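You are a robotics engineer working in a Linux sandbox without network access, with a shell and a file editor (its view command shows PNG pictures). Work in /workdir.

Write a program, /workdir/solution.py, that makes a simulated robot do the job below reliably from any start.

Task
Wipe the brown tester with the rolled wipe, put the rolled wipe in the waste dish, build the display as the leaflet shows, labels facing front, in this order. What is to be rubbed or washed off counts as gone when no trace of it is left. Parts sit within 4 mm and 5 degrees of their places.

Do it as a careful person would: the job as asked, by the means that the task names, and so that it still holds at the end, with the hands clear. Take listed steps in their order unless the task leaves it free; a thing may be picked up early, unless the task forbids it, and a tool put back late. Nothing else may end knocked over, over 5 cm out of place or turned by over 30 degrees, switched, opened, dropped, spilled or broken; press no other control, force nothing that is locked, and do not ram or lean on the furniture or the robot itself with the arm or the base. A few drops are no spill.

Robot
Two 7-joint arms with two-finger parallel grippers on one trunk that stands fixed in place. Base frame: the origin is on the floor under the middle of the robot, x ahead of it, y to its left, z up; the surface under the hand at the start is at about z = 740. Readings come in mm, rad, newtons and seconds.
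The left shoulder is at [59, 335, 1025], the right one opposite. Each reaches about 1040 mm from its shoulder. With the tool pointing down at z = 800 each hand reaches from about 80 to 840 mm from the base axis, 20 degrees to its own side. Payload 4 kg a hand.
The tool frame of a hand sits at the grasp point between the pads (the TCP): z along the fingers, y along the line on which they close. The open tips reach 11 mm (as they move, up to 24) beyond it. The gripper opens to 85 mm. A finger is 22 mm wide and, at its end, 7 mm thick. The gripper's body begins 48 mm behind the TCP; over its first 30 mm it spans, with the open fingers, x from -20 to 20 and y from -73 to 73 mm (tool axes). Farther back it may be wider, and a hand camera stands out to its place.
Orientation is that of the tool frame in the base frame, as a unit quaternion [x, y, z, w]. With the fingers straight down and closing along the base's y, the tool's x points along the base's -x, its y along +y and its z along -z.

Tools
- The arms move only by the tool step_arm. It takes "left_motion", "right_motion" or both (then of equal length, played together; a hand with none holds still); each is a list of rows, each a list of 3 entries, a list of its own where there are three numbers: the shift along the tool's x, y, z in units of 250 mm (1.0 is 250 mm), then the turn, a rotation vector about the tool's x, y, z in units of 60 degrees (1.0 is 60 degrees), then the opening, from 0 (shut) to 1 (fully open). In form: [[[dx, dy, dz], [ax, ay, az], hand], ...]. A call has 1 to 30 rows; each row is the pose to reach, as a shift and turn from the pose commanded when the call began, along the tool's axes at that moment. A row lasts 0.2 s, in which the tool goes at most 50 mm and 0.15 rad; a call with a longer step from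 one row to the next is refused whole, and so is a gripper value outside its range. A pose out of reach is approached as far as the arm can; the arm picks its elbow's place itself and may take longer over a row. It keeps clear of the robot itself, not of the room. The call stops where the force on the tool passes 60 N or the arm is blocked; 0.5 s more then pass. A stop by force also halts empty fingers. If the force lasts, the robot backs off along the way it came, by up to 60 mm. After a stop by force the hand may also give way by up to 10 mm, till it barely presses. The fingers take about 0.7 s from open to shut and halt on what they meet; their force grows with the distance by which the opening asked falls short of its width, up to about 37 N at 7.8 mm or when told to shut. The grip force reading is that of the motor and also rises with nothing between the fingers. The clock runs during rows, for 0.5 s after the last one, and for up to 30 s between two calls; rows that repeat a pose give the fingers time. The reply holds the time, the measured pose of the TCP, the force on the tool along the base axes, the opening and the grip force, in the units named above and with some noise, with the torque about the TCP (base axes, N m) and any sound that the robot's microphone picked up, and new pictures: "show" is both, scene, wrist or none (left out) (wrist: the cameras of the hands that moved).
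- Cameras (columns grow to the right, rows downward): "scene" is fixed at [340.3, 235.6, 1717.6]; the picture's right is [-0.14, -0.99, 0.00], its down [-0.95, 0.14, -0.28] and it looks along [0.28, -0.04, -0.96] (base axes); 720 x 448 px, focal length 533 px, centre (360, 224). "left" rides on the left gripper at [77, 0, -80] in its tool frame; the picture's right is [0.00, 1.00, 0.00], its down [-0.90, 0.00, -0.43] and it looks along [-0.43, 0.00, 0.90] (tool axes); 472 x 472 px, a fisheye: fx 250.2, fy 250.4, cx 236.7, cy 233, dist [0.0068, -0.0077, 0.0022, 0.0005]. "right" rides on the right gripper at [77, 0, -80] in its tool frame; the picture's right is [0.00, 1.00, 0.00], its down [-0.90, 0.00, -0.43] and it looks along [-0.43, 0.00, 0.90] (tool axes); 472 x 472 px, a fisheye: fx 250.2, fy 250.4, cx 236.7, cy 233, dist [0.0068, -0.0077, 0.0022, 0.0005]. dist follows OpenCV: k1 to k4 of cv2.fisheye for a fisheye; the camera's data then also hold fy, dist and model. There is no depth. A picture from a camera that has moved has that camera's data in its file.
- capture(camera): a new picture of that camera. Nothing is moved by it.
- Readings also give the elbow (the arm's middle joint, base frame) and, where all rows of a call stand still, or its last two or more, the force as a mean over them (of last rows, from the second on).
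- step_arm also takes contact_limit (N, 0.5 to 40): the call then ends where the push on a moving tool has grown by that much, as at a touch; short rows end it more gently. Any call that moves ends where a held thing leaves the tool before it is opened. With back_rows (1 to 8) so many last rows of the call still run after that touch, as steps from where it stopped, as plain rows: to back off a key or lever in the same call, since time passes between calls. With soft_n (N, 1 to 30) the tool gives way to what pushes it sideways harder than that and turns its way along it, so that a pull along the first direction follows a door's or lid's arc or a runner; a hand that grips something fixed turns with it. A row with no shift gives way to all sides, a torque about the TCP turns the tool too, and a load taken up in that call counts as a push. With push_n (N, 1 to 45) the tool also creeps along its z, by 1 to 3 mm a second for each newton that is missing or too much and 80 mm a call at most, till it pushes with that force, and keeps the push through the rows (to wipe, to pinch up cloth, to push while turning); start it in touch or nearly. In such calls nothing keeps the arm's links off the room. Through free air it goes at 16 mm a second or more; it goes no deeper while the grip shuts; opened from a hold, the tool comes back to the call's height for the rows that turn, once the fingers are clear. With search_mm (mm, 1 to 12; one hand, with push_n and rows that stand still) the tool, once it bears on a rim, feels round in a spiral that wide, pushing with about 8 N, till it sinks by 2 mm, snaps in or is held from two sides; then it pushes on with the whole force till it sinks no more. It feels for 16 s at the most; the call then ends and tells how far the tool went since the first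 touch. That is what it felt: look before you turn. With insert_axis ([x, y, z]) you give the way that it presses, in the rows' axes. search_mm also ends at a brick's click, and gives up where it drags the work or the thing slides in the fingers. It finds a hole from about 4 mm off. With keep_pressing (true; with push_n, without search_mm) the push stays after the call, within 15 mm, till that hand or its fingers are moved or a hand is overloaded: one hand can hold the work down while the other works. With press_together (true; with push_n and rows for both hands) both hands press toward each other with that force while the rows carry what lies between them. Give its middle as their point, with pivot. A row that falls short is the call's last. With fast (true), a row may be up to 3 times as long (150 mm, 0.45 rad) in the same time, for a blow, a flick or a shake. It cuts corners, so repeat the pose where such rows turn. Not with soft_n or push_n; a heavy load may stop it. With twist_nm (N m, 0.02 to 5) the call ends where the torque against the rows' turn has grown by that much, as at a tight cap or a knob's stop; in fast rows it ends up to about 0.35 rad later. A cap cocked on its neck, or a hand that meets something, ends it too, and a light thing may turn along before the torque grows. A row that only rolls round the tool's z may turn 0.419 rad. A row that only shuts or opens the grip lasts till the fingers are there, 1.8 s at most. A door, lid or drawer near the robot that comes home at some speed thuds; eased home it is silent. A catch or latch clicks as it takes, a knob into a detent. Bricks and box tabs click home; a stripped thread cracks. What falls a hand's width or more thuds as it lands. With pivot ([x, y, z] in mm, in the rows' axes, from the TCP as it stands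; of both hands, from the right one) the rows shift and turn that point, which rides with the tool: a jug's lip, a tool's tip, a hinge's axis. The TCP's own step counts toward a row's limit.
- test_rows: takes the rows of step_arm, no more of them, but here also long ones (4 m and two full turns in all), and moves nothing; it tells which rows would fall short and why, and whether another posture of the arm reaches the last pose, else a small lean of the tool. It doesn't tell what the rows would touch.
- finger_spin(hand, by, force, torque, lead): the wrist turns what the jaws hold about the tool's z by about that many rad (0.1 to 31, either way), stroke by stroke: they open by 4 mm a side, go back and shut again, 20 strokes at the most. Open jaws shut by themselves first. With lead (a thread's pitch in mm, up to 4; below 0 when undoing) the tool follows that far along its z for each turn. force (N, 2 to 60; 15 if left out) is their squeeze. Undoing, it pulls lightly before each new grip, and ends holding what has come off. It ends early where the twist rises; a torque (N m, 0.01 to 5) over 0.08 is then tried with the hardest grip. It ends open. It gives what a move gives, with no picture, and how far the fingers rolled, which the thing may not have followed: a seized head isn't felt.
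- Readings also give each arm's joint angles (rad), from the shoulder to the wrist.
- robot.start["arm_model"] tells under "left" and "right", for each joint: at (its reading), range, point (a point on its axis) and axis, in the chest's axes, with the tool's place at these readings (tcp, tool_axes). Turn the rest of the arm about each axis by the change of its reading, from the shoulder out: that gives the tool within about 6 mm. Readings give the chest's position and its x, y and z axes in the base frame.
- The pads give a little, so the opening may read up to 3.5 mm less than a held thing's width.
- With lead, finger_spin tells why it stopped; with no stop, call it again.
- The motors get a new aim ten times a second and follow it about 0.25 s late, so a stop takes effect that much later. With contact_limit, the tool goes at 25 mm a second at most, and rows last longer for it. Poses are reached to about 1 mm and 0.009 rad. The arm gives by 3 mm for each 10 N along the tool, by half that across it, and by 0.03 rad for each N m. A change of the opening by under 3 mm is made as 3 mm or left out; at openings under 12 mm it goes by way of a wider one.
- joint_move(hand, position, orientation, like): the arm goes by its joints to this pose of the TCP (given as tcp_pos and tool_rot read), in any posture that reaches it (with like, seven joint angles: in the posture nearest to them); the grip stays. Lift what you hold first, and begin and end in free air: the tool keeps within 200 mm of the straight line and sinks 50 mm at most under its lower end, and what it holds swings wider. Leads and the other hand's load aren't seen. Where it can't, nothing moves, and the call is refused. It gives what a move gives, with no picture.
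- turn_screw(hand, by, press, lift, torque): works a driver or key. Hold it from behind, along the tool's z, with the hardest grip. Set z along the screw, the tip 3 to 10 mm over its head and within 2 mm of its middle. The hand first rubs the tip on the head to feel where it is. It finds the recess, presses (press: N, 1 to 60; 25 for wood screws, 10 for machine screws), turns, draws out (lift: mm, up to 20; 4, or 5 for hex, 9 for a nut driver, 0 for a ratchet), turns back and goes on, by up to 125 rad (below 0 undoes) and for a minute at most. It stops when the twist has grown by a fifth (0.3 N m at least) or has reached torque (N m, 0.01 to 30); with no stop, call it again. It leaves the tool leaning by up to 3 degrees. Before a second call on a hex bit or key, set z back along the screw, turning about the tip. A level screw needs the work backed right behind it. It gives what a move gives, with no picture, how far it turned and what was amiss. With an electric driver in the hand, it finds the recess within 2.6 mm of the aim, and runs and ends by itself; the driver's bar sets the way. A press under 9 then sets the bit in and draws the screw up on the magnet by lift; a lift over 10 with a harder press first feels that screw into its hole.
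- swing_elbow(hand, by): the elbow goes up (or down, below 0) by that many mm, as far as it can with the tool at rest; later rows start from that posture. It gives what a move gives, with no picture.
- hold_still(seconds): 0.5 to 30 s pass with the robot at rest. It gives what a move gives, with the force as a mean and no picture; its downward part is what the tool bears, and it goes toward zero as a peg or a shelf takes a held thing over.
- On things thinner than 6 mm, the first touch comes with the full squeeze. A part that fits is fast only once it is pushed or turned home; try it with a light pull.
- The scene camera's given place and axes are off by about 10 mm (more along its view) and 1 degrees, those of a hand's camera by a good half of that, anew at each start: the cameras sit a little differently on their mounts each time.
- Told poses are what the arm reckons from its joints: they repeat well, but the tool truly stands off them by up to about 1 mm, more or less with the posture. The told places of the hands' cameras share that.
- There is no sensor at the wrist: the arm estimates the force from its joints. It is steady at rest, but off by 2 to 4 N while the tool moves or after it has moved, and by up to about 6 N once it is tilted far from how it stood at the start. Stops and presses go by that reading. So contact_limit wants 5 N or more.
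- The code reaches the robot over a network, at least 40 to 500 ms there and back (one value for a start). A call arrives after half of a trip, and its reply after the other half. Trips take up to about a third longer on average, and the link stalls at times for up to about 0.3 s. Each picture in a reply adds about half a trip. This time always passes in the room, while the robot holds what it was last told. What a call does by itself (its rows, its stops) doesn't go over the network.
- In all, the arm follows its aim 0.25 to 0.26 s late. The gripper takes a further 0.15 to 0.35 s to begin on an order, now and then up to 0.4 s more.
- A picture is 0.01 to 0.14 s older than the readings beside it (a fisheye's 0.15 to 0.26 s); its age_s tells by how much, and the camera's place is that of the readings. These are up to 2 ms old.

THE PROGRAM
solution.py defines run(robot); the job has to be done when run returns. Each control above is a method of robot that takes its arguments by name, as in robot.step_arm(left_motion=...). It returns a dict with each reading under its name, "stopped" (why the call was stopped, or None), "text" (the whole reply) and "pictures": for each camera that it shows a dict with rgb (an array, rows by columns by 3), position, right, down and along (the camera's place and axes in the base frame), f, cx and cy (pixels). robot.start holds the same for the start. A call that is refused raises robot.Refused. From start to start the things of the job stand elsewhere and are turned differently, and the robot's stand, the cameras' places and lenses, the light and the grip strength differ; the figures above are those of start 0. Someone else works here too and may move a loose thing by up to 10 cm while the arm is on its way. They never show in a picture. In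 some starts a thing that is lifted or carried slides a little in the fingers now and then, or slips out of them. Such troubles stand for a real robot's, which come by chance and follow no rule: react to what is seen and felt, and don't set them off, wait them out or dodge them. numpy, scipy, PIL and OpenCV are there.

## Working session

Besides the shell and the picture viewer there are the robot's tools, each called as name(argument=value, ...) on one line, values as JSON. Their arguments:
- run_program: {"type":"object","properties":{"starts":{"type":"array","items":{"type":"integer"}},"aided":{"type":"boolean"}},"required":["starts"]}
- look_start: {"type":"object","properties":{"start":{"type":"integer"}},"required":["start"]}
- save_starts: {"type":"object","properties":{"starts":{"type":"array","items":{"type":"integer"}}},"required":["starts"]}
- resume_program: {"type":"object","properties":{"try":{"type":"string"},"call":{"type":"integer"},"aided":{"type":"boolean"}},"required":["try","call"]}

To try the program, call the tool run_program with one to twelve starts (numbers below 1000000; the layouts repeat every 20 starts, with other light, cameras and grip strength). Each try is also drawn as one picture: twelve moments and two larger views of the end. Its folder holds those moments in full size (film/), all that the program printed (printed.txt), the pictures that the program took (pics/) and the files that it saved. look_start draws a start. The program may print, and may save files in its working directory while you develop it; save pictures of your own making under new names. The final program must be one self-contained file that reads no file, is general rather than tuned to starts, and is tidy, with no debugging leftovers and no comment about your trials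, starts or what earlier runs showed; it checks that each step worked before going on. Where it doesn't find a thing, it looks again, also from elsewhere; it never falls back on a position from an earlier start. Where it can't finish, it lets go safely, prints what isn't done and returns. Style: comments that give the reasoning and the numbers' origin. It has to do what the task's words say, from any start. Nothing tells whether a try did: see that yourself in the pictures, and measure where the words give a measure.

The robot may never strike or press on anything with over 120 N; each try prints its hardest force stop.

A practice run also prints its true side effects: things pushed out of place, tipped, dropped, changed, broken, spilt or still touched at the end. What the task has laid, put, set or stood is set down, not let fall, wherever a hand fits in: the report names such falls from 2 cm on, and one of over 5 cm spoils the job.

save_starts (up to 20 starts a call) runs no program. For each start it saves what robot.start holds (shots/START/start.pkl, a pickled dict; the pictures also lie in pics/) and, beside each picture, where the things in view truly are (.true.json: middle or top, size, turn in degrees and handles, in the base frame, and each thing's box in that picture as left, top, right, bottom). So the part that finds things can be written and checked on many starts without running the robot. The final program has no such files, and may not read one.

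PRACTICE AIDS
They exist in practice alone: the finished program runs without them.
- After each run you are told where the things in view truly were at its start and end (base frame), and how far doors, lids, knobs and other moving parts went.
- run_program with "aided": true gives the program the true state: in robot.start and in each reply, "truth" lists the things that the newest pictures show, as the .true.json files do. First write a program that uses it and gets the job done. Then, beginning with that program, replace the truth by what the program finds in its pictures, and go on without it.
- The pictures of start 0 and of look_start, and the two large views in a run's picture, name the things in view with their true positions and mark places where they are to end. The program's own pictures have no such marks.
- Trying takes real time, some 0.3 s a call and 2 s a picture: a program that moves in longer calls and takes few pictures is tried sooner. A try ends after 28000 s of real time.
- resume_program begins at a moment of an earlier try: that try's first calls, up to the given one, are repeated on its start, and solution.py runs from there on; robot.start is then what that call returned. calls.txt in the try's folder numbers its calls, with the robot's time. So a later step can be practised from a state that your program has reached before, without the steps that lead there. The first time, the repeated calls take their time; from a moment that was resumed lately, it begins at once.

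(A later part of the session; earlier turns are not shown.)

```bash
cd /workdir; cat src/g_wipe.py src/h_run.py src/z_debug.py
```

```text
# ---------------------------------------------------------------------------
# Wiping. The right hand holds the brown tester, the left one the wipe.
# ---------------------------------------------------------------------------

# The tool in the axes of the spot that it rubs (z into the surface). It leans by 30 degrees,
# so that the corner of the fingertips, which the wipe covers, follows the tester's curves.
RUBBING = Pose(-turn(Y, 30) @ FINGERTIP, turn(Y, 30))
# For the lid the tester is held across its middle, nearly level so that the camera is clear of
# the left hand. For the sides it is held by its rounded top.
LID_GRIPS = [Grip(68 * Z, tool_axes(yaw, 78), SHORT.width(72, yaw), 20) for yaw in (90, 270)]
CAP_GRIPS = [Grip(104 * Z, tool_axes(yaw, 0), 53.5, 20, wobble=1.5) for yaw in (90, 270)]
SPINS = (-90, 0, 90, 180)  # narrow and wide sides in turn, within the last joint's range


def blueness(colours):
    return np.median(np.log(colours[..., 2] / colours[..., 0]))


class Station:
    """A place on the strip of table to wipe at. The left hand works from the side of `bearing`."""

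    def __init__(self, y, bearing):
        self.upright = standing(STRIP_X - 3, y, TABLE, bearing - 90)
        self.seats = [Seat(self.upright * standing(0, 0, 0, yaw)) for yaw in (0, 180)]
        # Leaning by 50 degrees toward the right hand, the tester offers its side to the left one.
        self.lean = self.upright.R @ turn(X, 50) @ turn(Z, -12)
        self.inward = self.lean @ turn(X, 90)
        self.waiting = self.on_lid(self.upright, -70) + 170 * Y
        self.watching = Pose(self.upright.p + 13 * Z, self.inward) * Pose((-100, 55, -90))

    @staticmethod
    def on_lid(tester, depth, across=0):
        """The left tool, leaning toward its own side, with its fingertips `depth` under the lid's top."""
        return Pose(tester.at((across, 0, SHORT.height - depth)), turn(Z, -90) @ DOWN) * RUBBING

    def holder(self, spin, hold):
        """The right tool, spun about its axis, such that the edge of the tester's foot rests on the table.

        Pressed on, the tester would swing between the fingers; the table stops that.
        """
        R = self.lean @ turn(Z, spin + 90) @ DOWN
        foot = self.upright.p - (SHORT.skin @ (R @ hold.R)[2]).min() * Z
        return Pose(foot - R @ hold.p, R)

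    def on_side(self, tester, z, depth):
        """The left tool, with its fingertips `depth` under the tester's skin at height z."""
        inward = self.inward[:, 2]
        radius = (SHORT.surface(max(z, 4), np.arange(0, 360, 5)) @ (inward @ tester.R)).max()
        return Pose(tester.at((0, 0, z)) + (depth - radius) * inward, self.inward) * RUBBING


class Wiper(Builder):
    """Wipes the brown tester's lid and its four sides, and throws the wipe away."""

    station = None

    def station_cost(self, station):
        """Both arms work most easily near y = 120; what counts more is room for the hands and the tester."""
        hold = CAP_GRIPS[0].pose.inverse()
        holders = [station.holder(spin, hold) for spin in range(0, 360, 45)]
        rubbers = [station.on_side(holders[0] * hold, z, 0) for z in (0, 95)]
        solids = self.solids(skip=[self.things["brown"], self.left.load])
        gaps = [clearance(poses, body, solids) for poses, body in (
            ([station.upright * LID_GRIPS[0].pose, *holders], [(Pose(), hand_boxes(70) + WRIST_BOXES)]),
            ([station.waiting, station.watching, *rubbers], [(Pose(), hand_boxes(4) + WRIST_BOXES)]),
            ([station.upright], [(Pose(), SHORT.boxes)]))]
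        return abs(station.upright.p[1] - 120) / 50 + (np.maximum(1 - np.concatenate(gaps) / 25, 0) ** 2).sum() * 4

    def stand_at_station(self):
        """Brings the brown tester to a station unless it stands at one."""
        brown = self.things["brown"]
        if self.station and not self.holder(brown):
            if any((np.abs(seat.pose.offset(brown.pose)) < (6, 6, 3, 0.1, 0.1, 0.15)).all() for seat in self.station.seats):
                return
        middle = self.things["base"].pose.p[1]
        self.station = min((Station(middle + shift, bearing) for shift in range(-100, 101, 20) for bearing in (52, 45, 59)),
                           key=self.station_cost)
        if not brown.has_fallen and not self.holder(brown):
            self.settle_label(brown)
        self.carry(brown, self.station.seats)

    def take_wipe(self):
        wipe, grips = self.things["wipe"], grips_for(WIPE)
        if not self.left.load:
            costs = self.pick_costs(self.left, wipe, grips)
            if np.isinf(costs.min()):
                raise Trouble("the left hand can't get at the wipe")
            self.pick(self.left, wipe, grips[costs.argmin()], 60)
            self.left.hold = grips[0].pose.inverse()  # it is limp, and hangs alike from every pinch

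    def hover(self, grips):
        """Brings the right hand over the tester, for that grip which has the camera toward the left hand."""
        brown = self.things["brown"]
        grip = max(grips, key=lambda grip: (brown.pose * grip.pose).R[:, 0] @ self.station.upright.R[:, 1])
        tool, self.right.opening = brown.pose * grip.pose + 60 * Z, grip.opening
        self.lean_into(self.right, tool, tool.p)
        return grip

    def hold_tester(self, grips):
        """With the wipe in the left hand, the right one takes hold of the tester at its station."""
        self.stand_at_station()
        self.take_wipe()
        self.travel(self.left, self.station.waiting)
        self.grasp(self.right, self.things["brown"], self.hover(grips))

    def touch(self, tool_at):
        """The depth at which the wipe bears on the tester; `tool_at` gives the left tool for a depth."""
        for _ in range(2):
            self.move(self.left, tool_at(-10), 15)
            touched = self.move(self.left, tool_at(12), 2, contact_limit=7)
            depth = (self.left.pose.at(FINGERTIP) - tool_at(0).at(FINGERTIP)) @ (tool_at(1).p - tool_at(0).p)
            if touched and depth > -6:
                return depth
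        raise Trouble("the wipe doesn't meet the tester where it should")

    def rub_lid(self, press):
        """Strokes across the lid, `press` mm deeper than the first touch."""
        left, brown = self.left, self.things["brown"]
        self.hold_tester(LID_GRIPS)
        above = Station.on_lid(brown.pose, -50)
        self.move(left, above)
        depth = self.touch(lambda depth: Station.on_lid(brown.pose, depth)) + press
        # The arm lags by a row, so each end of a stroke is given twice.
        strokes = [Station.on_lid(brown.pose, depth, across) for across in (20, 20, -20, -20) * 6 + (0,)]
        self.play({left: strokes + chain([strokes[-1], above, self.station.waiting])})
        self.release(self.right)

    def lid_is_clean(self):
        """Dust is matt. The highlights of a clean lid are 15 % brighter than the rest, those of a dusty one 7 %."""
        brown = self.things["brown"]
        self.hover(CAP_GRIPS)
        view = self.snap(self.right)
        if not self.refit(brown, [view]):
            raise Moved(brown)
        points = level_grid(20, 11, SHORT.height - 1)
        points = points[np.linalg.norm(points[..., :2] / (20, 11), axis=-1) < 1]
        brightness = view.colours(view.project(brown.pose.at(points))).mean(-1)
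        return np.percentile(brightness, 98) > 1.11 * np.median(brightness)

    def wipe_lid(self):
        for press in (0.5, 1.5):
            self.rub_lid(press)
            if self.lid_is_clean():
                return
        self.doubts.append("dust may be left on the brown tester's lid")

    def watch(self, spin):
        """The colours of the side that is up, by height (mm) and angle.

        The picture of a narrow side also tells how the tester sits in the fingers.
        """
        view = self.snap(self.left)
        pose = self.gauge(self.right, [view])
        if spin % 180:
            self.right.hold = self.right.pose.inverse() * pose
        middle = 90 * round(azimuth(pose.local(view.camera.p)) / 90)
        points = SHORT.surface(np.arange(100)[:, None], middle + np.arange(-30, 31, 3))
        return view.colours(view.project(pose.at(points))) + 1

    def side_is_clean(self, spin, white):
        """Dust turns the brown grey. In blueness, clean skin is 0.58 or more under the label's white, dusty 0.46."""
        colours = self.watch(spin)
        label = 4 + np.diff(np.median(colours[4:19, :, 1], 1)).argmax()  # the height at which the label begins
        bands = ((8, 22), (30, 48), (56, 72), (82, 88)) if spin % 180 else ((label - 3, label - 1), (81, 87))
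        return all(blueness(colours[low:high]) < white - 0.54 for low, high in bands)

    def rub_side(self, spin, press):
        """Strokes along one side, `press` mm deeper than the first touch."""
        left, right, station = self.left, self.right, self.station
        if spin % 180 == 0:  # between the table and the wipe the tester swings back into line with the fingers
            right.hold = right.hold.turned(turn(Y, np.degrees(np.arcsin(right.hold.R[0, 2]))), PINCH)
        holder = station.holder(spin, right.hold)
        tester = holder * right.hold
        self.play({right: straight(right.aim, holder, 8), left: straight(left.aim, station.on_side(tester, 30, -35))})
        depth = self.touch(lambda depth: station.on_side(tester, 30, depth)) + press
        top = 86 if spin % 180 else 95  # the right hand's fingers cover the narrow sides from z = 96 on
        self.play({left: [station.on_side(tester, z, depth) for z in (0, 0, 32, 64, top, top, 64, 32) * 6]})
        if spin % 180:
            # Under the fingers there is no room for a stroke, so the tester is rolled under the wipe.
            holders = [holder * Pose(R=turn(Z, angle)) + 2 * Z for angle in (0, 0) + (15, 30, 10, -10, -30, -15, 0) * 5]
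            rubbers = [station.on_side(pose * right.hold, top, depth) for pose in holders]
            self.play({right: holders, left: [station.on_side(tester, 64, depth), *rubbers[1:]]})
        self.play({left: chain([left.aim, station.on_side(tester, 60, -35), station.watching])})
        self.lift(right, 20)

    def roll_to(self, spin, now):
        """Rolls the lifted tester from one spin to another; a row that only rolls may turn by 24 degrees."""
        angles = np.linspace(0, now - spin, abs(now - spin) // 22 + 2)
        self.play({self.right: [self.right.aim * Pose(R=turn(Z, angle)) for angle in angles[1:]]})

    def wipe_sides(self):
        left, right = self.arms
        self.hold_tester(CAP_GRIPS)
        self.lift(right, 30)
        tool = self.station.holder(0, right.hold) + 25 * Z
        self.lean_into(right, tool, (tool * right.hold).p)
        self.travel(left, self.station.watching)
        white = blueness(self.watch(0)[20:32])  # the label's plain lower part
        for before, spin in zip((0, *SPINS), SPINS):
            self.roll_to(spin, before)
            if spin % 180:
                self.watch(spin)
            for press in (1.5, 2.5, 3.5):
                self.rub_side(spin, press)
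                if self.side_is_clean(spin, white):
                    break
            else:
                self.doubts.append("dust may be left on a side of the brown tester")
        self.roll_to(0, SPINS[-1])
        self.move(right, self.station.holder(0, right.hold))

    def dish_is_filled(self, bearing):
        """The wipe's creases show: the log brightness changes by 0.028 a mm or more, on the bare floor by 0.015."""
        dish = self.things["dish"]
        view = self.look(self.left, dish, dish.pose.at(DISH.edges[0]), bearing, 70, 230)
        brightness = np.log(view.colours(view.project(dish.pose.at(level_grid(60, 20, 8)))).mean(-1) + 10)
        return np.hypot(*np.gradient(cv2.GaussianBlur(brightness, (0, 0), 1.5))).mean() > 0.021

    def discard_wipe(self):
        left, dish, wipe = self.left, self.things["dish"], self.things["wipe"]
        self.take_wipe()
        if not self.refit(dish, [self.look(left, dish, dish.pose.at(DISH.edges[0]), 180, 65, 300)]):
            raise Moved(dish)
        seat, grips = Seat(dish.pose + 5 * Z, hover=(0, 0, 80)), grips_for(WIPE)
        grip = grips[self.grip_costs(left, dish, seat, grips).argmin()]
        self.travel(left, seat.pose * grip.backed(80))
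        self.move(left, seat.pose * grip.pose, 20)
        left.hold, wipe.pose = grip.pose.inverse(), seat.pose
        self.release(left, 18)  # opened any wider, the fingers would wedge in the dish
        with contextlib.suppress(NoWay):
            if self.dish_is_filled(180) or self.dish_is_filled(120):
                return
        if self.relocate(wipe, self.look_around(left, wipe, dish.pose.p), 200, [wipe]):
            raise Trouble("the wipe fell beside the dish")
        self.doubts.append("the wipe was not seen in the dish")

    def put_aside(self):
        """The clean tester waits on the tray, with its label to the front."""
        brown, front = self.things["brown"], self.things["base"].pose.yaw
        if self.right.load:
            self.park(self.left)
            self.lift(self.right, 25)
            self.carry(brown, [min(self.stops(brown), key=lambda stop: abs(wrap(stop.pose.yaw - front)) / 60
                                   + 2 * (stop.pose.p[2] == TABLE)
                                   + self.grip_costs(self.right, brown, stop, [self.right.grip])[0])])


def run(robot):
    job = Wiper(robot)
    steps = [("find the things", job.survey), ("wipe the brown tester's lid", job.wipe_lid),
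             ("wipe the brown tester's sides", job.wipe_sides), ("put the wipe in the waste dish", job.discard_wipe),
             ("set the brown tester aside", job.put_aside),
             *((f"set the {name} in the display", job.install, name) for name in SEATS),
             ("check the display", job.review)]
    for done, (_, *step) in enumerate(steps):
        try:
            job.insist(*step)
        except Trouble as trouble:
            print(f"Stopped: {trouble}. Not done: {'; '.join(words for words, *_ in steps[done:])}.")
            break
    job.let_go()
    for doubt in job.doubts:
        print(f"Not confirmed: {doubt}.")


# ---- development only ----
import pickle, sys, traceback
_LOG, _PICS, _S = open("log.txt", "w"), [], {"t": 0, "n": 0, "truth": {}, "job": None, "snd": set()}
np.set_printoptions(precision=1, suppress=True, linewidth=200)
def _log(*a): print("%6.1f #%d" % (_S["t"], _S["n"]), *a, file=_LOG, flush=True)
def _stack(): return [f.name for f in traceback.extract_stack()[:-2] if "solution" in f.filename and not f.name.startswith("_") and f.name != "run"]
def _pp(p): return "(%.1f %.1f %.1f y%.1f t%.1f)" % (*p.p, p.yaw, p.tilt)
def _d(a, b): return a.offset(b) * np.array([1, 1, 1, 57.3, 57.3, 57.3])
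_call0 = Mover.call
def _call(self, control, **k):
    _S["job"] = self; _S["n"] += 1
    try: r = _call0(self, control, **k)
    except Dropped as e:
        _log("DROPPED", e.thing.name, "/".join(_stack()[-4:]), [a.pose.p for a in self.arms]); raise
    except self.robot.Refused as e:
        _S["n"] -= 1; _log("REFUSED", control, e); raise
    _S["t"] = r["time"]
    odd = [l for l in r["text"].split("\n") if not l.startswith(("time", "left_", "right_", "chest", "left joints", "right joints", "picture", "truth")) and l.strip()]
    if "show" not in k:
        hs = [a for a in self.arms if f"{a.name}_motion" in k or k.get("hand") == a.name]
        _log(" ", "/".join(_stack()[-3:-1]), control if control != "step_arm" else "", {q: v for q, v in k.items() if "motion" not in q and control == "step_arm"} or "",
             *["%s%d %s o%.1f F%s q%s" % (a.name[0].upper(), len(k.get(f"{a.name}_motion", [])), a.pose.p, a.gap, a.force, a.joints) for a in hs], " | ".join(o[:260] for o in odd))
    tr = r.get("truth"); tr = tr.get("things", []) if isinstance(tr, dict) else tr or []
    _S["last_truth"] = tr
    for t in tr:
        if "centre" in t and "lid" not in t["name"] and "board" not in t["name"] and "cheek" not in t["name"]:
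            old = _S["truth"].get(t["name"]); _S["truth"][t["name"]] = t
            if old and np.linalg.norm(np.subtract(old["centre"], t["centre"])) > 2.5 or old and abs(wrap(old.get("yaw", 0) - t.get("yaw", 0))) > 4:
                _log("    TRUTH", t["name"], old["centre"], old.get("yaw"), "->", t["centre"], t.get("yaw"), "tilt", t.get("tilt"))
    return r
Mover.call = _call
_snap0 = Finder.snap
def _snap(self, arm):
    v = _snap0(self, arm); st = _stack()
    _PICS.append(dict(v.lens, cam=arm.name, tag="/".join(st), t=_S["t"], n=_S["n"], told=(v.told.p, v.told.R), mount=(self.mounts[arm.name].p, self.mounts[arm.name].R),
                      hands=[(a.pose.p, a.pose.R, float(a.gap)) for a in (arm, self.other(arm))], things={n: (t.pose.p, t.pose.R) for n, t in self.things.items()}, truth=_S["last_truth"]))
    v.k = len(_PICS) - 1; _log("  pic", v.k, arm.name); return v
Finder.snap = _snap
_fit0 = Fit.__init__
def _fit(self, shape, guess, views, *a, **k):
    _fit0(self, shape, guess, views, *a, **k); st = _stack()
    if st[-1] not in ("calibrate", "<listcomp>", "<genexpr>", "seek") and st[-1] != "gauge" and (st[-1] != "confirmed" or self.support > .36):
        nm = [n for n, v in globals().items() if v is shape]
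        _log("  FIT", "/".join(st[-2:]), nm[0] if nm else "?", [v.k for v in views], "sup %.2f n %d" % (self.support, self.count), _pp(self.pose), "d", _d(guess, self.pose))
Fit.__init__ = _fit
def _sup(s, a, v, r):
    f = Fit.__new__(Fit); _fit0(f, a.load.shape, r, v, (.1,) * 6, s.solids(skip=[a.load]), (1,)); return f.support
def _trace(cls, name, show):
    f = getattr(cls, name)
    def _g(self, *a, **k):
        try: r = f(self, *a, **k)
        except Exception as e:
            _log("EXC in", name, type(e).__name__, e); raise
        s = show(self, r, *a, **k)
        if s: _log(name.upper(), s)
        return r
    setattr(cls, name, _g)
_trace(Finder, "survey", lambda s, r: "bias %s " % s.right.bias + " ".join(n + _pp(t.pose) for n, t in s.things.items()))
_trace(Finder, "seek", lambda s, r, *a, **k: " ".join(_pp(t.pose) for t in r) or "nothing")
_trace(Finder, "find_again", lambda s, r, t: t.name + _pp(t.pose))
_trace(Finder, "read_label", lambda s, r, t, v: "%s %.2f yaw %.0f" % (t.name, t.facing, t.pose.yaw))
_trace(Builder, "plan", lambda s, r, t, g, *a, **k: "%s %s tilt %.0f width %.0f -> %s" % (t.name, r[0].name, 180 - r[1].pose.tilt, r[1].width, _pp(r[2].pose) if r[2] else "hand-over %s" % r[1].pose.p))
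_trace(Builder, "gauge", lambda s, r, a, v: _PICS[v[0].k].update(fit=(r.p, r.R)) or "%s pic %d sup %.2f slide %s" % (a.load.name, v[0].k, _sup(s, a, v, r), _d(a.grip.pose, r.inverse() * a.pose)))
_trace(Builder, "is_seated", lambda s, r, t, *_: "INSPECT %s %s off %s" % (t.name, r, _d(s.things["base"].pose * SEATS[t.name].pose, t.pose)))
_trace(Builder, "install", lambda s, r, n, *a: n + " done")
_trace(Wiper, "touch", lambda s, r, *a: "depth %.1f" % r)
for _n in ("lid_is_clean", "side_is_clean", "dish_is_filled"): _trace(Wiper, _n, lambda s, r, *a: "CHECK %s" % r)
_trace(Finder, "relocate", lambda s, r, t, v, reach, *a: "%s %s %s %s" % (t.name, reach, r, _pp(t.pose)))
_trace(Wiper, "stand_at_station", lambda s, r: _pp(s.station.upright))
_trace(Builder, "hand_over", lambda s, r, g, *a: "%s to %s at %s" % (s.other(g).load.name, s.other(g).name, s.other(g).grip.pose.p))
for _n in ("unwind", "drag", "wipe_lid", "wipe_sides", "discard_wipe", "put_aside", "review", "recover"): _trace(Wiper, _n, lambda *a, **k: "done")
_run0 = run
def run(robot):
    try: _run0(robot)
    except Exception:
        traceback.print_exc(file=_LOG); print(traceback.format_exc()[-90:])
    finally:
        _log("END"); pickle.dump(_PICS, open("pics.pkl", "wb"))
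```

```bash
cd /workdir; cat src/e_finder.py; cat dry.py
```

```text
# ---------------------------------------------------------------------------
# Finding the things and keeping track of them.
# ---------------------------------------------------------------------------

FOUND = 0.42  # over several pictures a shape has a support of 0.5 and more on its thing, 0.2 to 0.4 elsewhere
STANDING, SLOTTED, LYING = (3, 3, 0.3, 0.1, 0.1, 6), (3, 3, 0.3, 3, 0.1, 3), (4, 5, 4, 4, 5, 6)  # spreads, see Fit
# A tester's colour as the log ratio of body to cap, which no light, camera or dust changes by more than 0.3.
TINTS = {TALL: {"pink": (-0.28, -0.95, -0.76), "teal": (-1.21, -0.53, -0.54), "orange": (-0.07, -0.5, -1.07)},
         SHORT: {"brown": (-0.72, -1, -1.32), "grey": (0.27, 0.22, 0.11)}}
PAPER_LABELS = {"orange": 89, "brown": 78}  # the heights of their upper edges; the other labels are printed on
# Where the holders and the dish are on the parts' board, as seen from the header.
BOARD = {"first cheek": (CHEEK, -45, -49.5), "second cheek": (CHEEK, 45, -97), "rail": (RAIL, 0, -144.5),
         "dish": (DISH, 30, -198.5)}
# Each label has a patch that differs between front and back (a barcode, a fruit, beans): colour
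# channel, heights, angles, heights of a plain band, and the log ratio above which it is the back.
MARKS = {"pink": (1, (74, 78, 82), (-21, -17, 17, 21), (91, 94), 0.45),
         "teal": (0, (79, 81, 83), (-21, -17, 17, 21), (91, 94), 0.45),
         "orange": (2, (55, 58, 61), (-6, 0, 6), (44, 46), -0.35),
         "grey": (1, (66, 68, 70), (-19, -15, 15, 19), (78, 82), 0.33),
         "brown": (2, (38, 40, 42), (-18, 0, 18), (52, 55), -0.16)}


class Finder(Mover):
    """Looks with the hand cameras: the right one serves the tray, the left one the parts' board."""

    def __init__(self, robot):
        super().__init__(robot)
        self.mounts = {arm.name: Pose() for arm in self.arms}
        self.homes = []  # where the testers stood at first

    def snap(self, arm):
        """A picture is up to 0.26 s old, so it is taken after a row at rest."""
        picture = self.call("step_arm", show="wrist", **arm.motion([np.zeros(6)]))["pictures"][arm.name]
        view = View(arm.name, picture, [(arm.pose, hand_boxes(arm.gap)), *self.other(arm).solids()], self.mounts)
        view.told += arm.bias
        return view

    def look(self, arm, thing, points, bearing, elevation, distance):
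        """A picture of some points of a thing, from as near to the given side as the arm gets."""
        middle, solids = points.mean(0), self.solids(arm, [thing, arm.load])
        # The picture is free from 30 degrees before the tool's z (10 with a load) to 25 behind it.
        centre, width = ((8, 0), (8, 25)) if arm.load else ((-8, 0), (18, 25))
        poses, costs = [], []
        for swing, rise in itertools.product((0, 20, -20, 45, -45), (0, 12, 25)):
            back = turn(Z, bearing + swing) @ turn(Y, -elevation - rise) @ X
            eye = middle + distance * back
            loss = (swing / 40) ** 2 + (rise / 20) ** 2 + 4 * (1 - in_sight(eye, points, solids).mean())
            for share, yaw in itertools.product((0, 0.4, 0.7, 1), range(0, 360, 30)):
                R = turn(unit(np.cross(Z, back)), (90 - elevation - rise) * share) @ turn(Z, yaw) @ DOWN
                pose = arm.within_reach(Pose(eye - R @ CAMERA_AT, R))
                ray = pose.local(middle) - CAMERA_AT
                off = (np.degrees(np.arctan2(ray[:2], ray[2])) - centre) / width
                poses.append(pose)
                costs.append(loss + off @ off + np.linalg.norm(arm.aim.offset(pose)[3:]) / 4)
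        costs = np.array(costs) + 5 * arm.strain(poses)
        free = (k for k in np.argsort(costs) if costs[k] < 9 and self.gaps(arm, [poses[k]])[0] > 25)
        for k in itertools.islice(free, 8):
            with contextlib.suppress(NoWay):
                self.travel(arm, poses[k])
                return self.snap(arm)
        raise NoWay(arm, middle)

    def look_around(self, arm, thing, point):
        """Up to three pictures of the surroundings of a point."""
        views = []
        for swing, elevation in ((-65, 55), (0, 65), (65, 55)):
            with contextlib.suppress(NoWay):
                views.append(self.look(arm, thing, point[None], azimuth(-arm.outward(point)) + swing, elevation, 290))
        return views or self.sweep(arm)

    def sweep(self, arm):
        """Six pictures of the arm's own half of the table, from over 100 mm above everything."""
        views, middle = [], 135 + 295 * arm.side
        self.park(self.other(arm))
        for x, y, camera_turn, lean in ((520, 190, 90, 0), (570, 20, 80, 5), (540, -160, 90, 10),
                                        (600, -30, 0, 5), (560, -100, -80, 10), (450, 40, -90, 20)):
            point = np.array([x, middle + y * arm.side, 1000.0])
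            self.travel(arm, arm.within_reach(Pose(point, arm.leaning(point, camera_turn * arm.side, lean))))
            views.append(self.snap(arm))
        return views

    def calibrated_sweep(self, arm, base=None):
        """A sweep, and pictures of the base with the hand turned three ways to calibrate the camera."""
        for _ in range(3):
            views = self.sweep(arm)
            if base is None:
                base = search(BASE, views, (640, 100, TABLE), (150, 300), np.arange(-178, 0, 4), 1, cell=3)[0][0]
            for camera_turn in (-100, 0, 100):
                R = arm.leaning(base.p, camera_turn * arm.side, 20)
                self.travel(arm, arm.within_reach(Pose(base.p - R @ (CAMERA_AT + (-55, 0, 295)), R)))
                views.append(self.snap(arm))
            mount, base, sightings = calibrate(views, base)
            if sightings >= 3:
                self.mounts[arm.name] = mount
                return views, base
            base = None
        raise Trouble("the display's base was not found")

    def confirmed(self, shape, views, guesses, skip=(), least=FOUND):
        """Those guesses that fit the pictures and are not inside a known thing, best first."""
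        solids, (low, high) = self.solids(skip=skip), shape.boxes[0]
        core = [(Pose((low + high) / 2 * FLAT + (high[2] - 10) * Z), [box(1, 1, 1)])]
        fits = []
        for guess in guesses:
            spread = LYING if guess.tilt > 1 else SLOTTED if isinstance(shape, Plate) else STANDING
            fits.append((Fit(shape, guess, views, spread, solids), spread))
        chosen = []
        for fit, spread in sorted(fits, key=lambda entry: -entry[0].support):
            if fit.support > least and fit.count > 40 and clearance([fit.pose], core, solids)[0] > 4:
                chosen.append(Thing(None, shape, fit.pose, spread, views))
                solids.append((fit.pose, shape.boxes))
        return chosen

    def guesses(self, shape, views, centre, reach, keep, skip=()):
        radius = np.linalg.norm(shape.level_edges()[0][:, :2], axis=1).max()
        yaws = np.arange(-180, 180 if shape is CHEEK else 0, np.clip(250 / radius, 2, 15))
        return [pose for pose, _ in search(shape, views, centre, reach, yaws, keep, self.solids(skip=skip))]

    def seek(self, shape, views, centre, reach, keep):
        return self.confirmed(shape, views, self.guesses(shape, views, centre, reach, keep))

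    def ring_colour(self, tester, depths, skip=()):
        """A tester's mean colour at some depths under its top."""
        heights, solids = tester.shape.height - np.array(depths), self.solids(skip=skip)
        colours, weights = zip(*(skin_colour(tester.shape, tester.pose, view, heights, range(0, 360, 20), solids)
                                 for view in tester.views))
        return np.average(colours, 0, np.add(weights, 1e-9)) + 1

    def is_called(self, candidate, name, skip=()):
        """Upright testers of one shape are told apart by their colour."""
        if candidate.shape not in TINTS:
            return True
        seen = np.log(self.ring_colour(candidate, (40, 34), skip) / self.ring_colour(candidate, (4, 2), skip))
        misses = {key: np.linalg.norm(seen - tint) for key, tint in TINTS[candidate.shape].items()}
        return misses[name] == min(misses.values()) < 0.9

    def enter(self, name, candidates):
        thing = next((each for each in candidates if not each.name and self.is_called(each, name)), None)
        if not thing:
            raise Trouble(f"the {name} was not found")
        if thing.shape in TINTS:
            cap = self.ring_colour(thing, (4, 2))
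            thing.colours = cap * np.exp(TINTS[thing.shape][name]), cap
        elif isinstance(thing.shape, Plate):
            points, solids = thing.pose.at(thing.shape.face), self.solids()
            seen = [view.colours(view.project(points))[view.sees(points, solids)] for view in thing.views]
            thing.colours = np.median(np.concatenate(seen), 0) + 1
        thing.name, self.things[name] = name, thing

    def find_tray_things(self, views):
        centre, reach = (650, self.things["base"].pose.p[1] - 290, TRAY), (190, 260)
        for shape, names in TINTS.items():
            candidates = self.seek(shape, views, centre, reach, 8)
            for name in names:
                self.enter(name, candidates)
        self.enter("wipe", self.seek(WIPE, views, centre, reach, 6))

    def find_board_things(self, views):
        """The parts are packed with their print toward the robot."""
        self.enter("header", self.seek(HEADER, views, (650, self.things["base"].pose.p[1] + 310, TRAY), (190, 260), 3))
        header = self.things["header"].pose
        for name, (shape, x, y) in BOARD.items():
            place = standing(*header.p, header.yaw) * standing(x, y, 0, 0)
            guesses = [place * standing(0, dy, 0, yaw) for dy in (0, 3, -3) for yaw in (0, 180)[:1 + (shape is CHEEK)]]
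            self.enter(name, self.confirmed(shape, views, guesses) or self.seek(shape, views, place.p, (110, 110), 25))

    def survey(self):
        """Calibrates both cameras and finds everything."""
        self.things = {}
        self.room = [*ROOM, box((460, 900), 1000, (0, 900))]  # nothing on the table is taller than 160 mm
        for arm in self.arms:
            with contextlib.suppress(NoWay):
                self.park(arm)
        right_views, right_base = self.calibrated_sweep(self.right)
        left_views, base = self.calibrated_sweep(self.left, right_base)
        # The arms reckon up to 3 mm apart; the left one's frame is made the common one.
        shift = base.p - right_base.p
        self.right.bias += shift
        self.right.aim += shift
        self.right.pose += shift
        for view in right_views:
            view.told += shift
        self.things["base"] = Thing("base", BASE, base, STANDING)
        for arm, views, find in ((self.left, left_views, self.find_board_things),
                                 (self.right, right_views, self.find_tray_things)):
            known = dict(self.things)
            try:
                find(views)
            except Trouble:
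                self.things = known
                find(self.sweep(arm) + self.look_around(arm, None, np.array([650, base.p[1] + 300 * arm.side, 800])))
        self.room = ROOM
        self.homes = [self.things[name].pose.p for name in POCKETS]

    def refit(self, thing, views, spread=None):
        """Whether new pictures show the thing about where it is thought to be; its pose is refined."""
        spread, solids = spread or thing.spread, self.solids(skip=[thing])
        fit = Fit(thing.shape, thing.pose, views, spread, solids)
        if fit.support < thing.least_support or fit.count < 20:
            return False
        if thing.views and np.linalg.norm(fit.pose.p - thing.pose.p) < 4:
            views = thing.views[-9:] + views
            fit = Fit(thing.shape, thing.pose, views, spread, solids, (2, 1.5, 1, 1))
        thing.pose, thing.views = fit.pose, views
        return True

    def nearest_arm(self, thing):
        """The arm to look with: an empty one, if there is one."""
        return min(self.arms, key=lambda arm: (bool(arm.load), -arm.side * (thing.pose.p[1] - 60)))

    def relocate(self, thing, views, reach, skip):
        """Searches the pictures for a thing near its last place: upright, in a seat of the display, or fallen over."""
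        (x, y, _), shape, least = thing.pose.p, thing.shape, FOUND
        guesses = [self.things["base"].pose * seat.pose for name, seat in SEATS.items() if self.things[name].shape is shape]
        for level in (TRAY, TABLE):
            guesses += self.guesses(shape, views, (x, y, level), (reach, reach), 8, skip)
        if isinstance(shape, Oval):
            guesses += fallen_bottle(shape, thing.colours, PAPER_LABELS.get(thing.name, 0), views, (x, y), reach)
        elif isinstance(shape, Plate):
            known = [(each.pose, each.shape) for each in self.things.values() if each not in skip]
            guesses += fallen_plate(shape, thing.colours, known, views, (x, y), reach + 20)
            # Turned freely, a plate gets up to 0.57 on the base's edges; so much counts only once all was searched.
            least = 0.68 - reach / 2000
        for found in self.confirmed(shape, views, guesses, skip, least):
            if found.has_fallen or self.is_called(found, thing.name, skip):
                if shape in (HEADER, RAIL):
                    found.pose = self.face_forward(thing, found, skip)
                thing.pose, thing.spread, thing.views, thing.facing = found.pose, found.spread, views, 0
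                return True
        return False

    def face_forward(self, sign, found, skip):
        """A sign's outline fits four ways. Its long axis keeps its way in a fall, and its print tells the rest."""
        pose, middle = found.pose, found.pose.at(sign.shape.boxes[0].mean(0))
        if pose.R[:, 0] @ sign.pose.R[:, 0] < 0:
            pose = pose.turned(turn(pose.R[:, 2], 180))
        lying = 40 < pose.tilt < 140
        if print_evidence(sign.shape, pose, found.views, self.solids(skip=skip)) < 0 if lying else pose.tilt > 90:
            pose = pose.turned(turn(pose.R[:, 0], 180), middle)
        return pose

    def find_again(self, thing):
        """Looks for a thing that is not where it was, first nearby, then farther out.

        In falling it may have upset testers near it, so those are looked at too.
        """
        arm = self.nearest_arm(thing)
        self.park(self.other(arm))
        arm.opening = arm.opening if arm.load else 85
        views = self.look_around(arm, thing, thing.pose.p * FLAT + (TRAY + 50) * Z)
        near = [each for each in map(self.things.get, POCKETS) if each not in (thing, self.left.load, self.right.load)
                and np.linalg.norm(each.pose.p - thing.pose.p) < 200]
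        missing = []
        for each in [thing, *near]:
            fit = Fit(each.shape, each.pose, views, each.spread, self.solids(skip=[thing, each]))
            if fit.support < FOUND and (each is thing or fit.count > 60) or each is thing and thing.has_fallen:
                missing.append(each)
            elif each is thing:
                thing.pose, thing.views = fit.pose, views
                thing.least_support *= 0.8  # a false alarm: in this light its edges are faint
        for reach in (115, 200, 330):
            for each in list(missing):
                if self.relocate(each, views, reach, missing):
                    missing.remove(each)
            if thing not in missing:
                return
            views = views + self.sweep(arm if reach < 200 else self.other(arm))
        raise Trouble(f"the {thing.name} can't be found")

    def read_label(self, thing, views):
        """Adds the pictures' evidence on which side is the front, and turns the pose to match."""
        channel, heights, angles, plain, limit = MARKS[thing.name]
        for view, side in itertools.product(views, (1, -1)):
            (mark, a), (band, b) = (skin_colour(thing.shape, thing.pose, view, rows, np.add(angles, -90 * side),
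                                                self.solids(skip=[thing])) for rows in (heights, plain))
            if min(a, b) > 0.2:
                thing.facing += side * min(a, b) * np.clip((limit - np.log(mark[channel] / band[channel])) / 0.2, -1, 1)
        if thing.facing < 0:
            thing.pose, thing.facing = thing.pose.turned(turn(Z, 180)), -thing.facing

    def settle_label(self, thing):
        """Looks at the tester's wide sides until it is clear which one bears the label."""
        arm = self.nearest_arm(thing)
        for elevation in (35, 50, 25):
            for side in sorted((1, -1), key=lambda side: -side * thing.pose.R[0, 1]):
                if thing.facing > 0.6:
                    return
                _, heights, angles, plain, _ = MARKS[thing.name]
                patch = thing.shape.surface(np.array([*heights, *plain])[:, None], np.add(angles, -90 * side))
                with contextlib.suppress(NoWay):
                    self.park(self.other(arm))
                    view = self.look(arm, thing, thing.pose.at(patch.reshape(-1, 3)),
                                     azimuth(-side * thing.pose.R[:, 1]), elevation, 200)
                    if not self.refit(thing, [view]):
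                        raise Moved(thing)
                    self.read_label(thing, [view])
# dry run of the planning on true layouts: no pictures, ideal arms
import sys
from dev import *
BYS={0:170,1:170,2:20,3:20,4:20,5:220,6:20,7:20,8:20,9:120,10:120,11:70,12:70,13:170,14:20,15:170,16:120,17:20,18:20,19:20}
class Fake:
    class Refused(Exception): pass
    def __init__(s,i):
        s.start=pickle.load(open(f'shots/{i}/start.pkl','rb')); s.st=dict(s.start); s.st['text']=''; s.width={'left':0,'right':0}; s.calls=0; s.caps=0; s.high=0; s.back=0; s.cloth=0; s.touch=None; s.floor=0; s.hs=[]
    def put(s,h,p):
        s.st[h+'_tcp_pos']=p.p; s.st[h+'_tool_rot']=Rotation.from_matrix(p.R).as_quat()
        a=getattr(s.job,h); q=a.postures([p])[0]
        if abs(q[4])>2 and q[5]<1.6 and h=='right' and s.job.__class__.__mro__[1].__name__=='Wiper': q[4:]=wrap(q[4]+np.pi,2*np.pi),-q[5],wrap(q[6]+np.pi,2*np.pi); s.jump=True
        if s.st[h+'_joint angles'][5]<.4: s.jump=True
        if abs(q[6]-s.st[h+'_joint angles'][6])>2.5 and s.st['time']>12 and not s.jump: print('  !! q7 wrap',h,p.p)
        if (np.abs(q)>JOINT_LIMITS).any() and not s.jump and s.st['time']>12: print('  !! limit',h,p.p,q)
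        if a.stretch(p)>FULL_STRETCH+4: print('  !! reach',h,p.p,a.stretch(p))
        s.st[h+'_joint angles']=q; s.st[h+'_elbow']=a.shoulder+UPPER_ARM*a.links([p])[0][0][:,2]
        if a.load and isinstance(a.load.shape,Oval): f=(p*a.hold).p; s.high=max(s.high,f[2]-TABLE); s.hs.append(f[2]-TABLE); s.back=max(s.back,560-f[0])
    def step_arm(s,**k):
        s.calls+=1; s.caps+='show' in k; s.st['stopped']=None; s.jump=False
        for h in('left','right'):
            m=k.get(h+'_motion')
            if not m: continue
            assert len(m)<=30
            p0=Pose(s.st[h+'_tcp_pos'],Rotation.from_quat(s.st[h+'_tool_rot']).as_matrix()); pp=p0
            for r in m:
                p=p0.nudged(np.r_[np.array(r[0])*250,np.array(r[1])*np.pi/3]); d=pp.offset(p); roll=np.abs(d[:5]).max()<1e-4
                if np.linalg.norm(d[:3])>50 or np.linalg.norm(d[3:])>(.419 if roll else .15): print('  !! ROW too long',h,d)
                pp=p; s.put(h,p)
            a=getattr(s.job,h)
            if k.get('contact_limit',0)==7: s.put(h,pp+8*unit(p0.p-pp.p)); s.st['stopped']='as was asked'
            if k.get('contact_limit',0)==8 and (pp*a.hold).p[2]<s.floor: s.put(h,pp+(s.floor-(pp*a.hold).p[2])*Z); s.st['stopped']='as was asked'
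            s.st[h+'_opening']=max(m[-1][2]*85,s.width[h]); n=len(m)
        dt=n*.2+.7+2*('contact_limit' in k); s.st['time']+=dt; s.cloth+=dt*(getattr(s.job.left.load,'name','')=='wipe')
        return dict(s.st)
    def joint_move(s,hand,position,orientation,like):
        s.jump=True; s.st['stopped']=None
        s.put(hand,Pose(position,Rotation.from_quat(orientation).as_matrix())); s.st['time']+=5; return dict(s.st)
    def swing_elbow(s,hand,by): s.st["stopped"]=None; return dict(s.st)
    def hold_still(s,seconds): s.st['time']+=seconds; s.st['stopped']=None; return dict(s.st)
def setup(i,cls,verbose=True):
    class Dry(cls):
        def refit(s,thing,views,spread=None): return True
        def anchored(s,v): return v
        def read_label(s,thing,views): thing.facing+=1
        def grasp(s,arm,thing,grip):
            s.robot.width[arm.name]=grip.width-.5; super().grasp(arm,thing,grip)
        def release(s,arm,*a): s.robot.width[arm.name]=0; super().release(arm,*a)
        def watch(s,spin): return np.ones((100,21,3))
        def gauge(s,arm,views): return arm.load.pose
        def lid_is_clean(s): super().lid_is_clean.__func__; s.hover(CAP_GRIPS); return True
        def side_is_clean(s,*a): return True
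        def dish_is_filled(s,b): s.look(s.left,s.things["dish"],s.things["dish"].pose.at(DISH.edges[0]),b,70,230); return True
        def recover(s,t): print('  RECOVER',t); super().recover(t)
        def side_view(s,a,t):
            try: return super().side_view(a,t)
            except NoWay: s.log.append('(noview)'); raise
        def plan(s,thing,seats):
            a,g,d=super().plan(thing,seats); t=np.degrees(np.arccos(-g.pose.R[2,2]))
            if d is None: s.log.append('%s:%s loose'%(thing.name[:3],a.name[0].upper())); return a,g,d
            s.log.append('%s:%s%d%s%s'%(thing.name[:3],a.name[0].upper(),round(t),'' if d in seats else '>stop','/%.1f'%(s.grip_costs(a,thing,Seat(thing.pose),[g])+s.grip_costs(a,thing,d,[g]))[0])); return a,g,d
        def hand_over(s,g,seats):
            super().hand_over(g,seats); s.log.append('HO>'+s.other(g).name[0].upper())
        def place(s,a,seat):
            s.robot.floor=seat.pose.p[2]; super().place(a,seat)
            if s.robot.high: s.log[-1]+='h%d/%d'%(s.robot.high,(np.array(s.robot.hs)>60).sum()); s.robot.high=0; s.robot.hs=[]
    r=Fake(i); j=Dry(r); r.job=j; j.log=[]; T=things(i)
    H=T['header']; H=standing(*H.p,H.yaw)
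    j.things['base']=Thing('base',BASE,standing(625,BYS[i],740,-90),STANDING)
    j.things['header']=Thing('header',HEADER,H*Pose((0,4.2,0),turn(X,3.4)),SLOTTED)
    for n,(sh,x,y) in BOARD.items(): j.things[n]=Thing(n,sh,H*Pose((x,y+3.5,0),turn(Z,CHEEK_YAW if sh is CHEEK else 0)),SLOTTED)
    for n in POCKETS: j.things[n]=Thing(n,SHAPES(n),T[n],STANDING)
    j.things['wipe']=Thing('wipe',WIPE,T['wipe'],STANDING); j.homes=[T[n].p for n in POCKETS]
    j.room=[*ROOM, box((460, 900), 1000, (0, 900))]
    for a in j.arms:
        try: j.park(a)
        except NoWay as e: print('  start',e)
    j.sweep(j.right); j.sweep(j.left); j.room=ROOM
    return r,j
CHEEK_YAW=0
if __name__=='__main__':
  for i in map(int,sys.argv[1:]):
    t=time.time(); r,j=setup(i,Builder)
    try:
        for n in SEATS: j.install(n)
    except Trouble as e: print('  TROUBLE',e)
    print(i,' '.join(j.log),'| t %d calls %d pics %d cpu %d'%(r.st['time'],r.calls,r.caps,time.time()-t),j.doubts or '')
```

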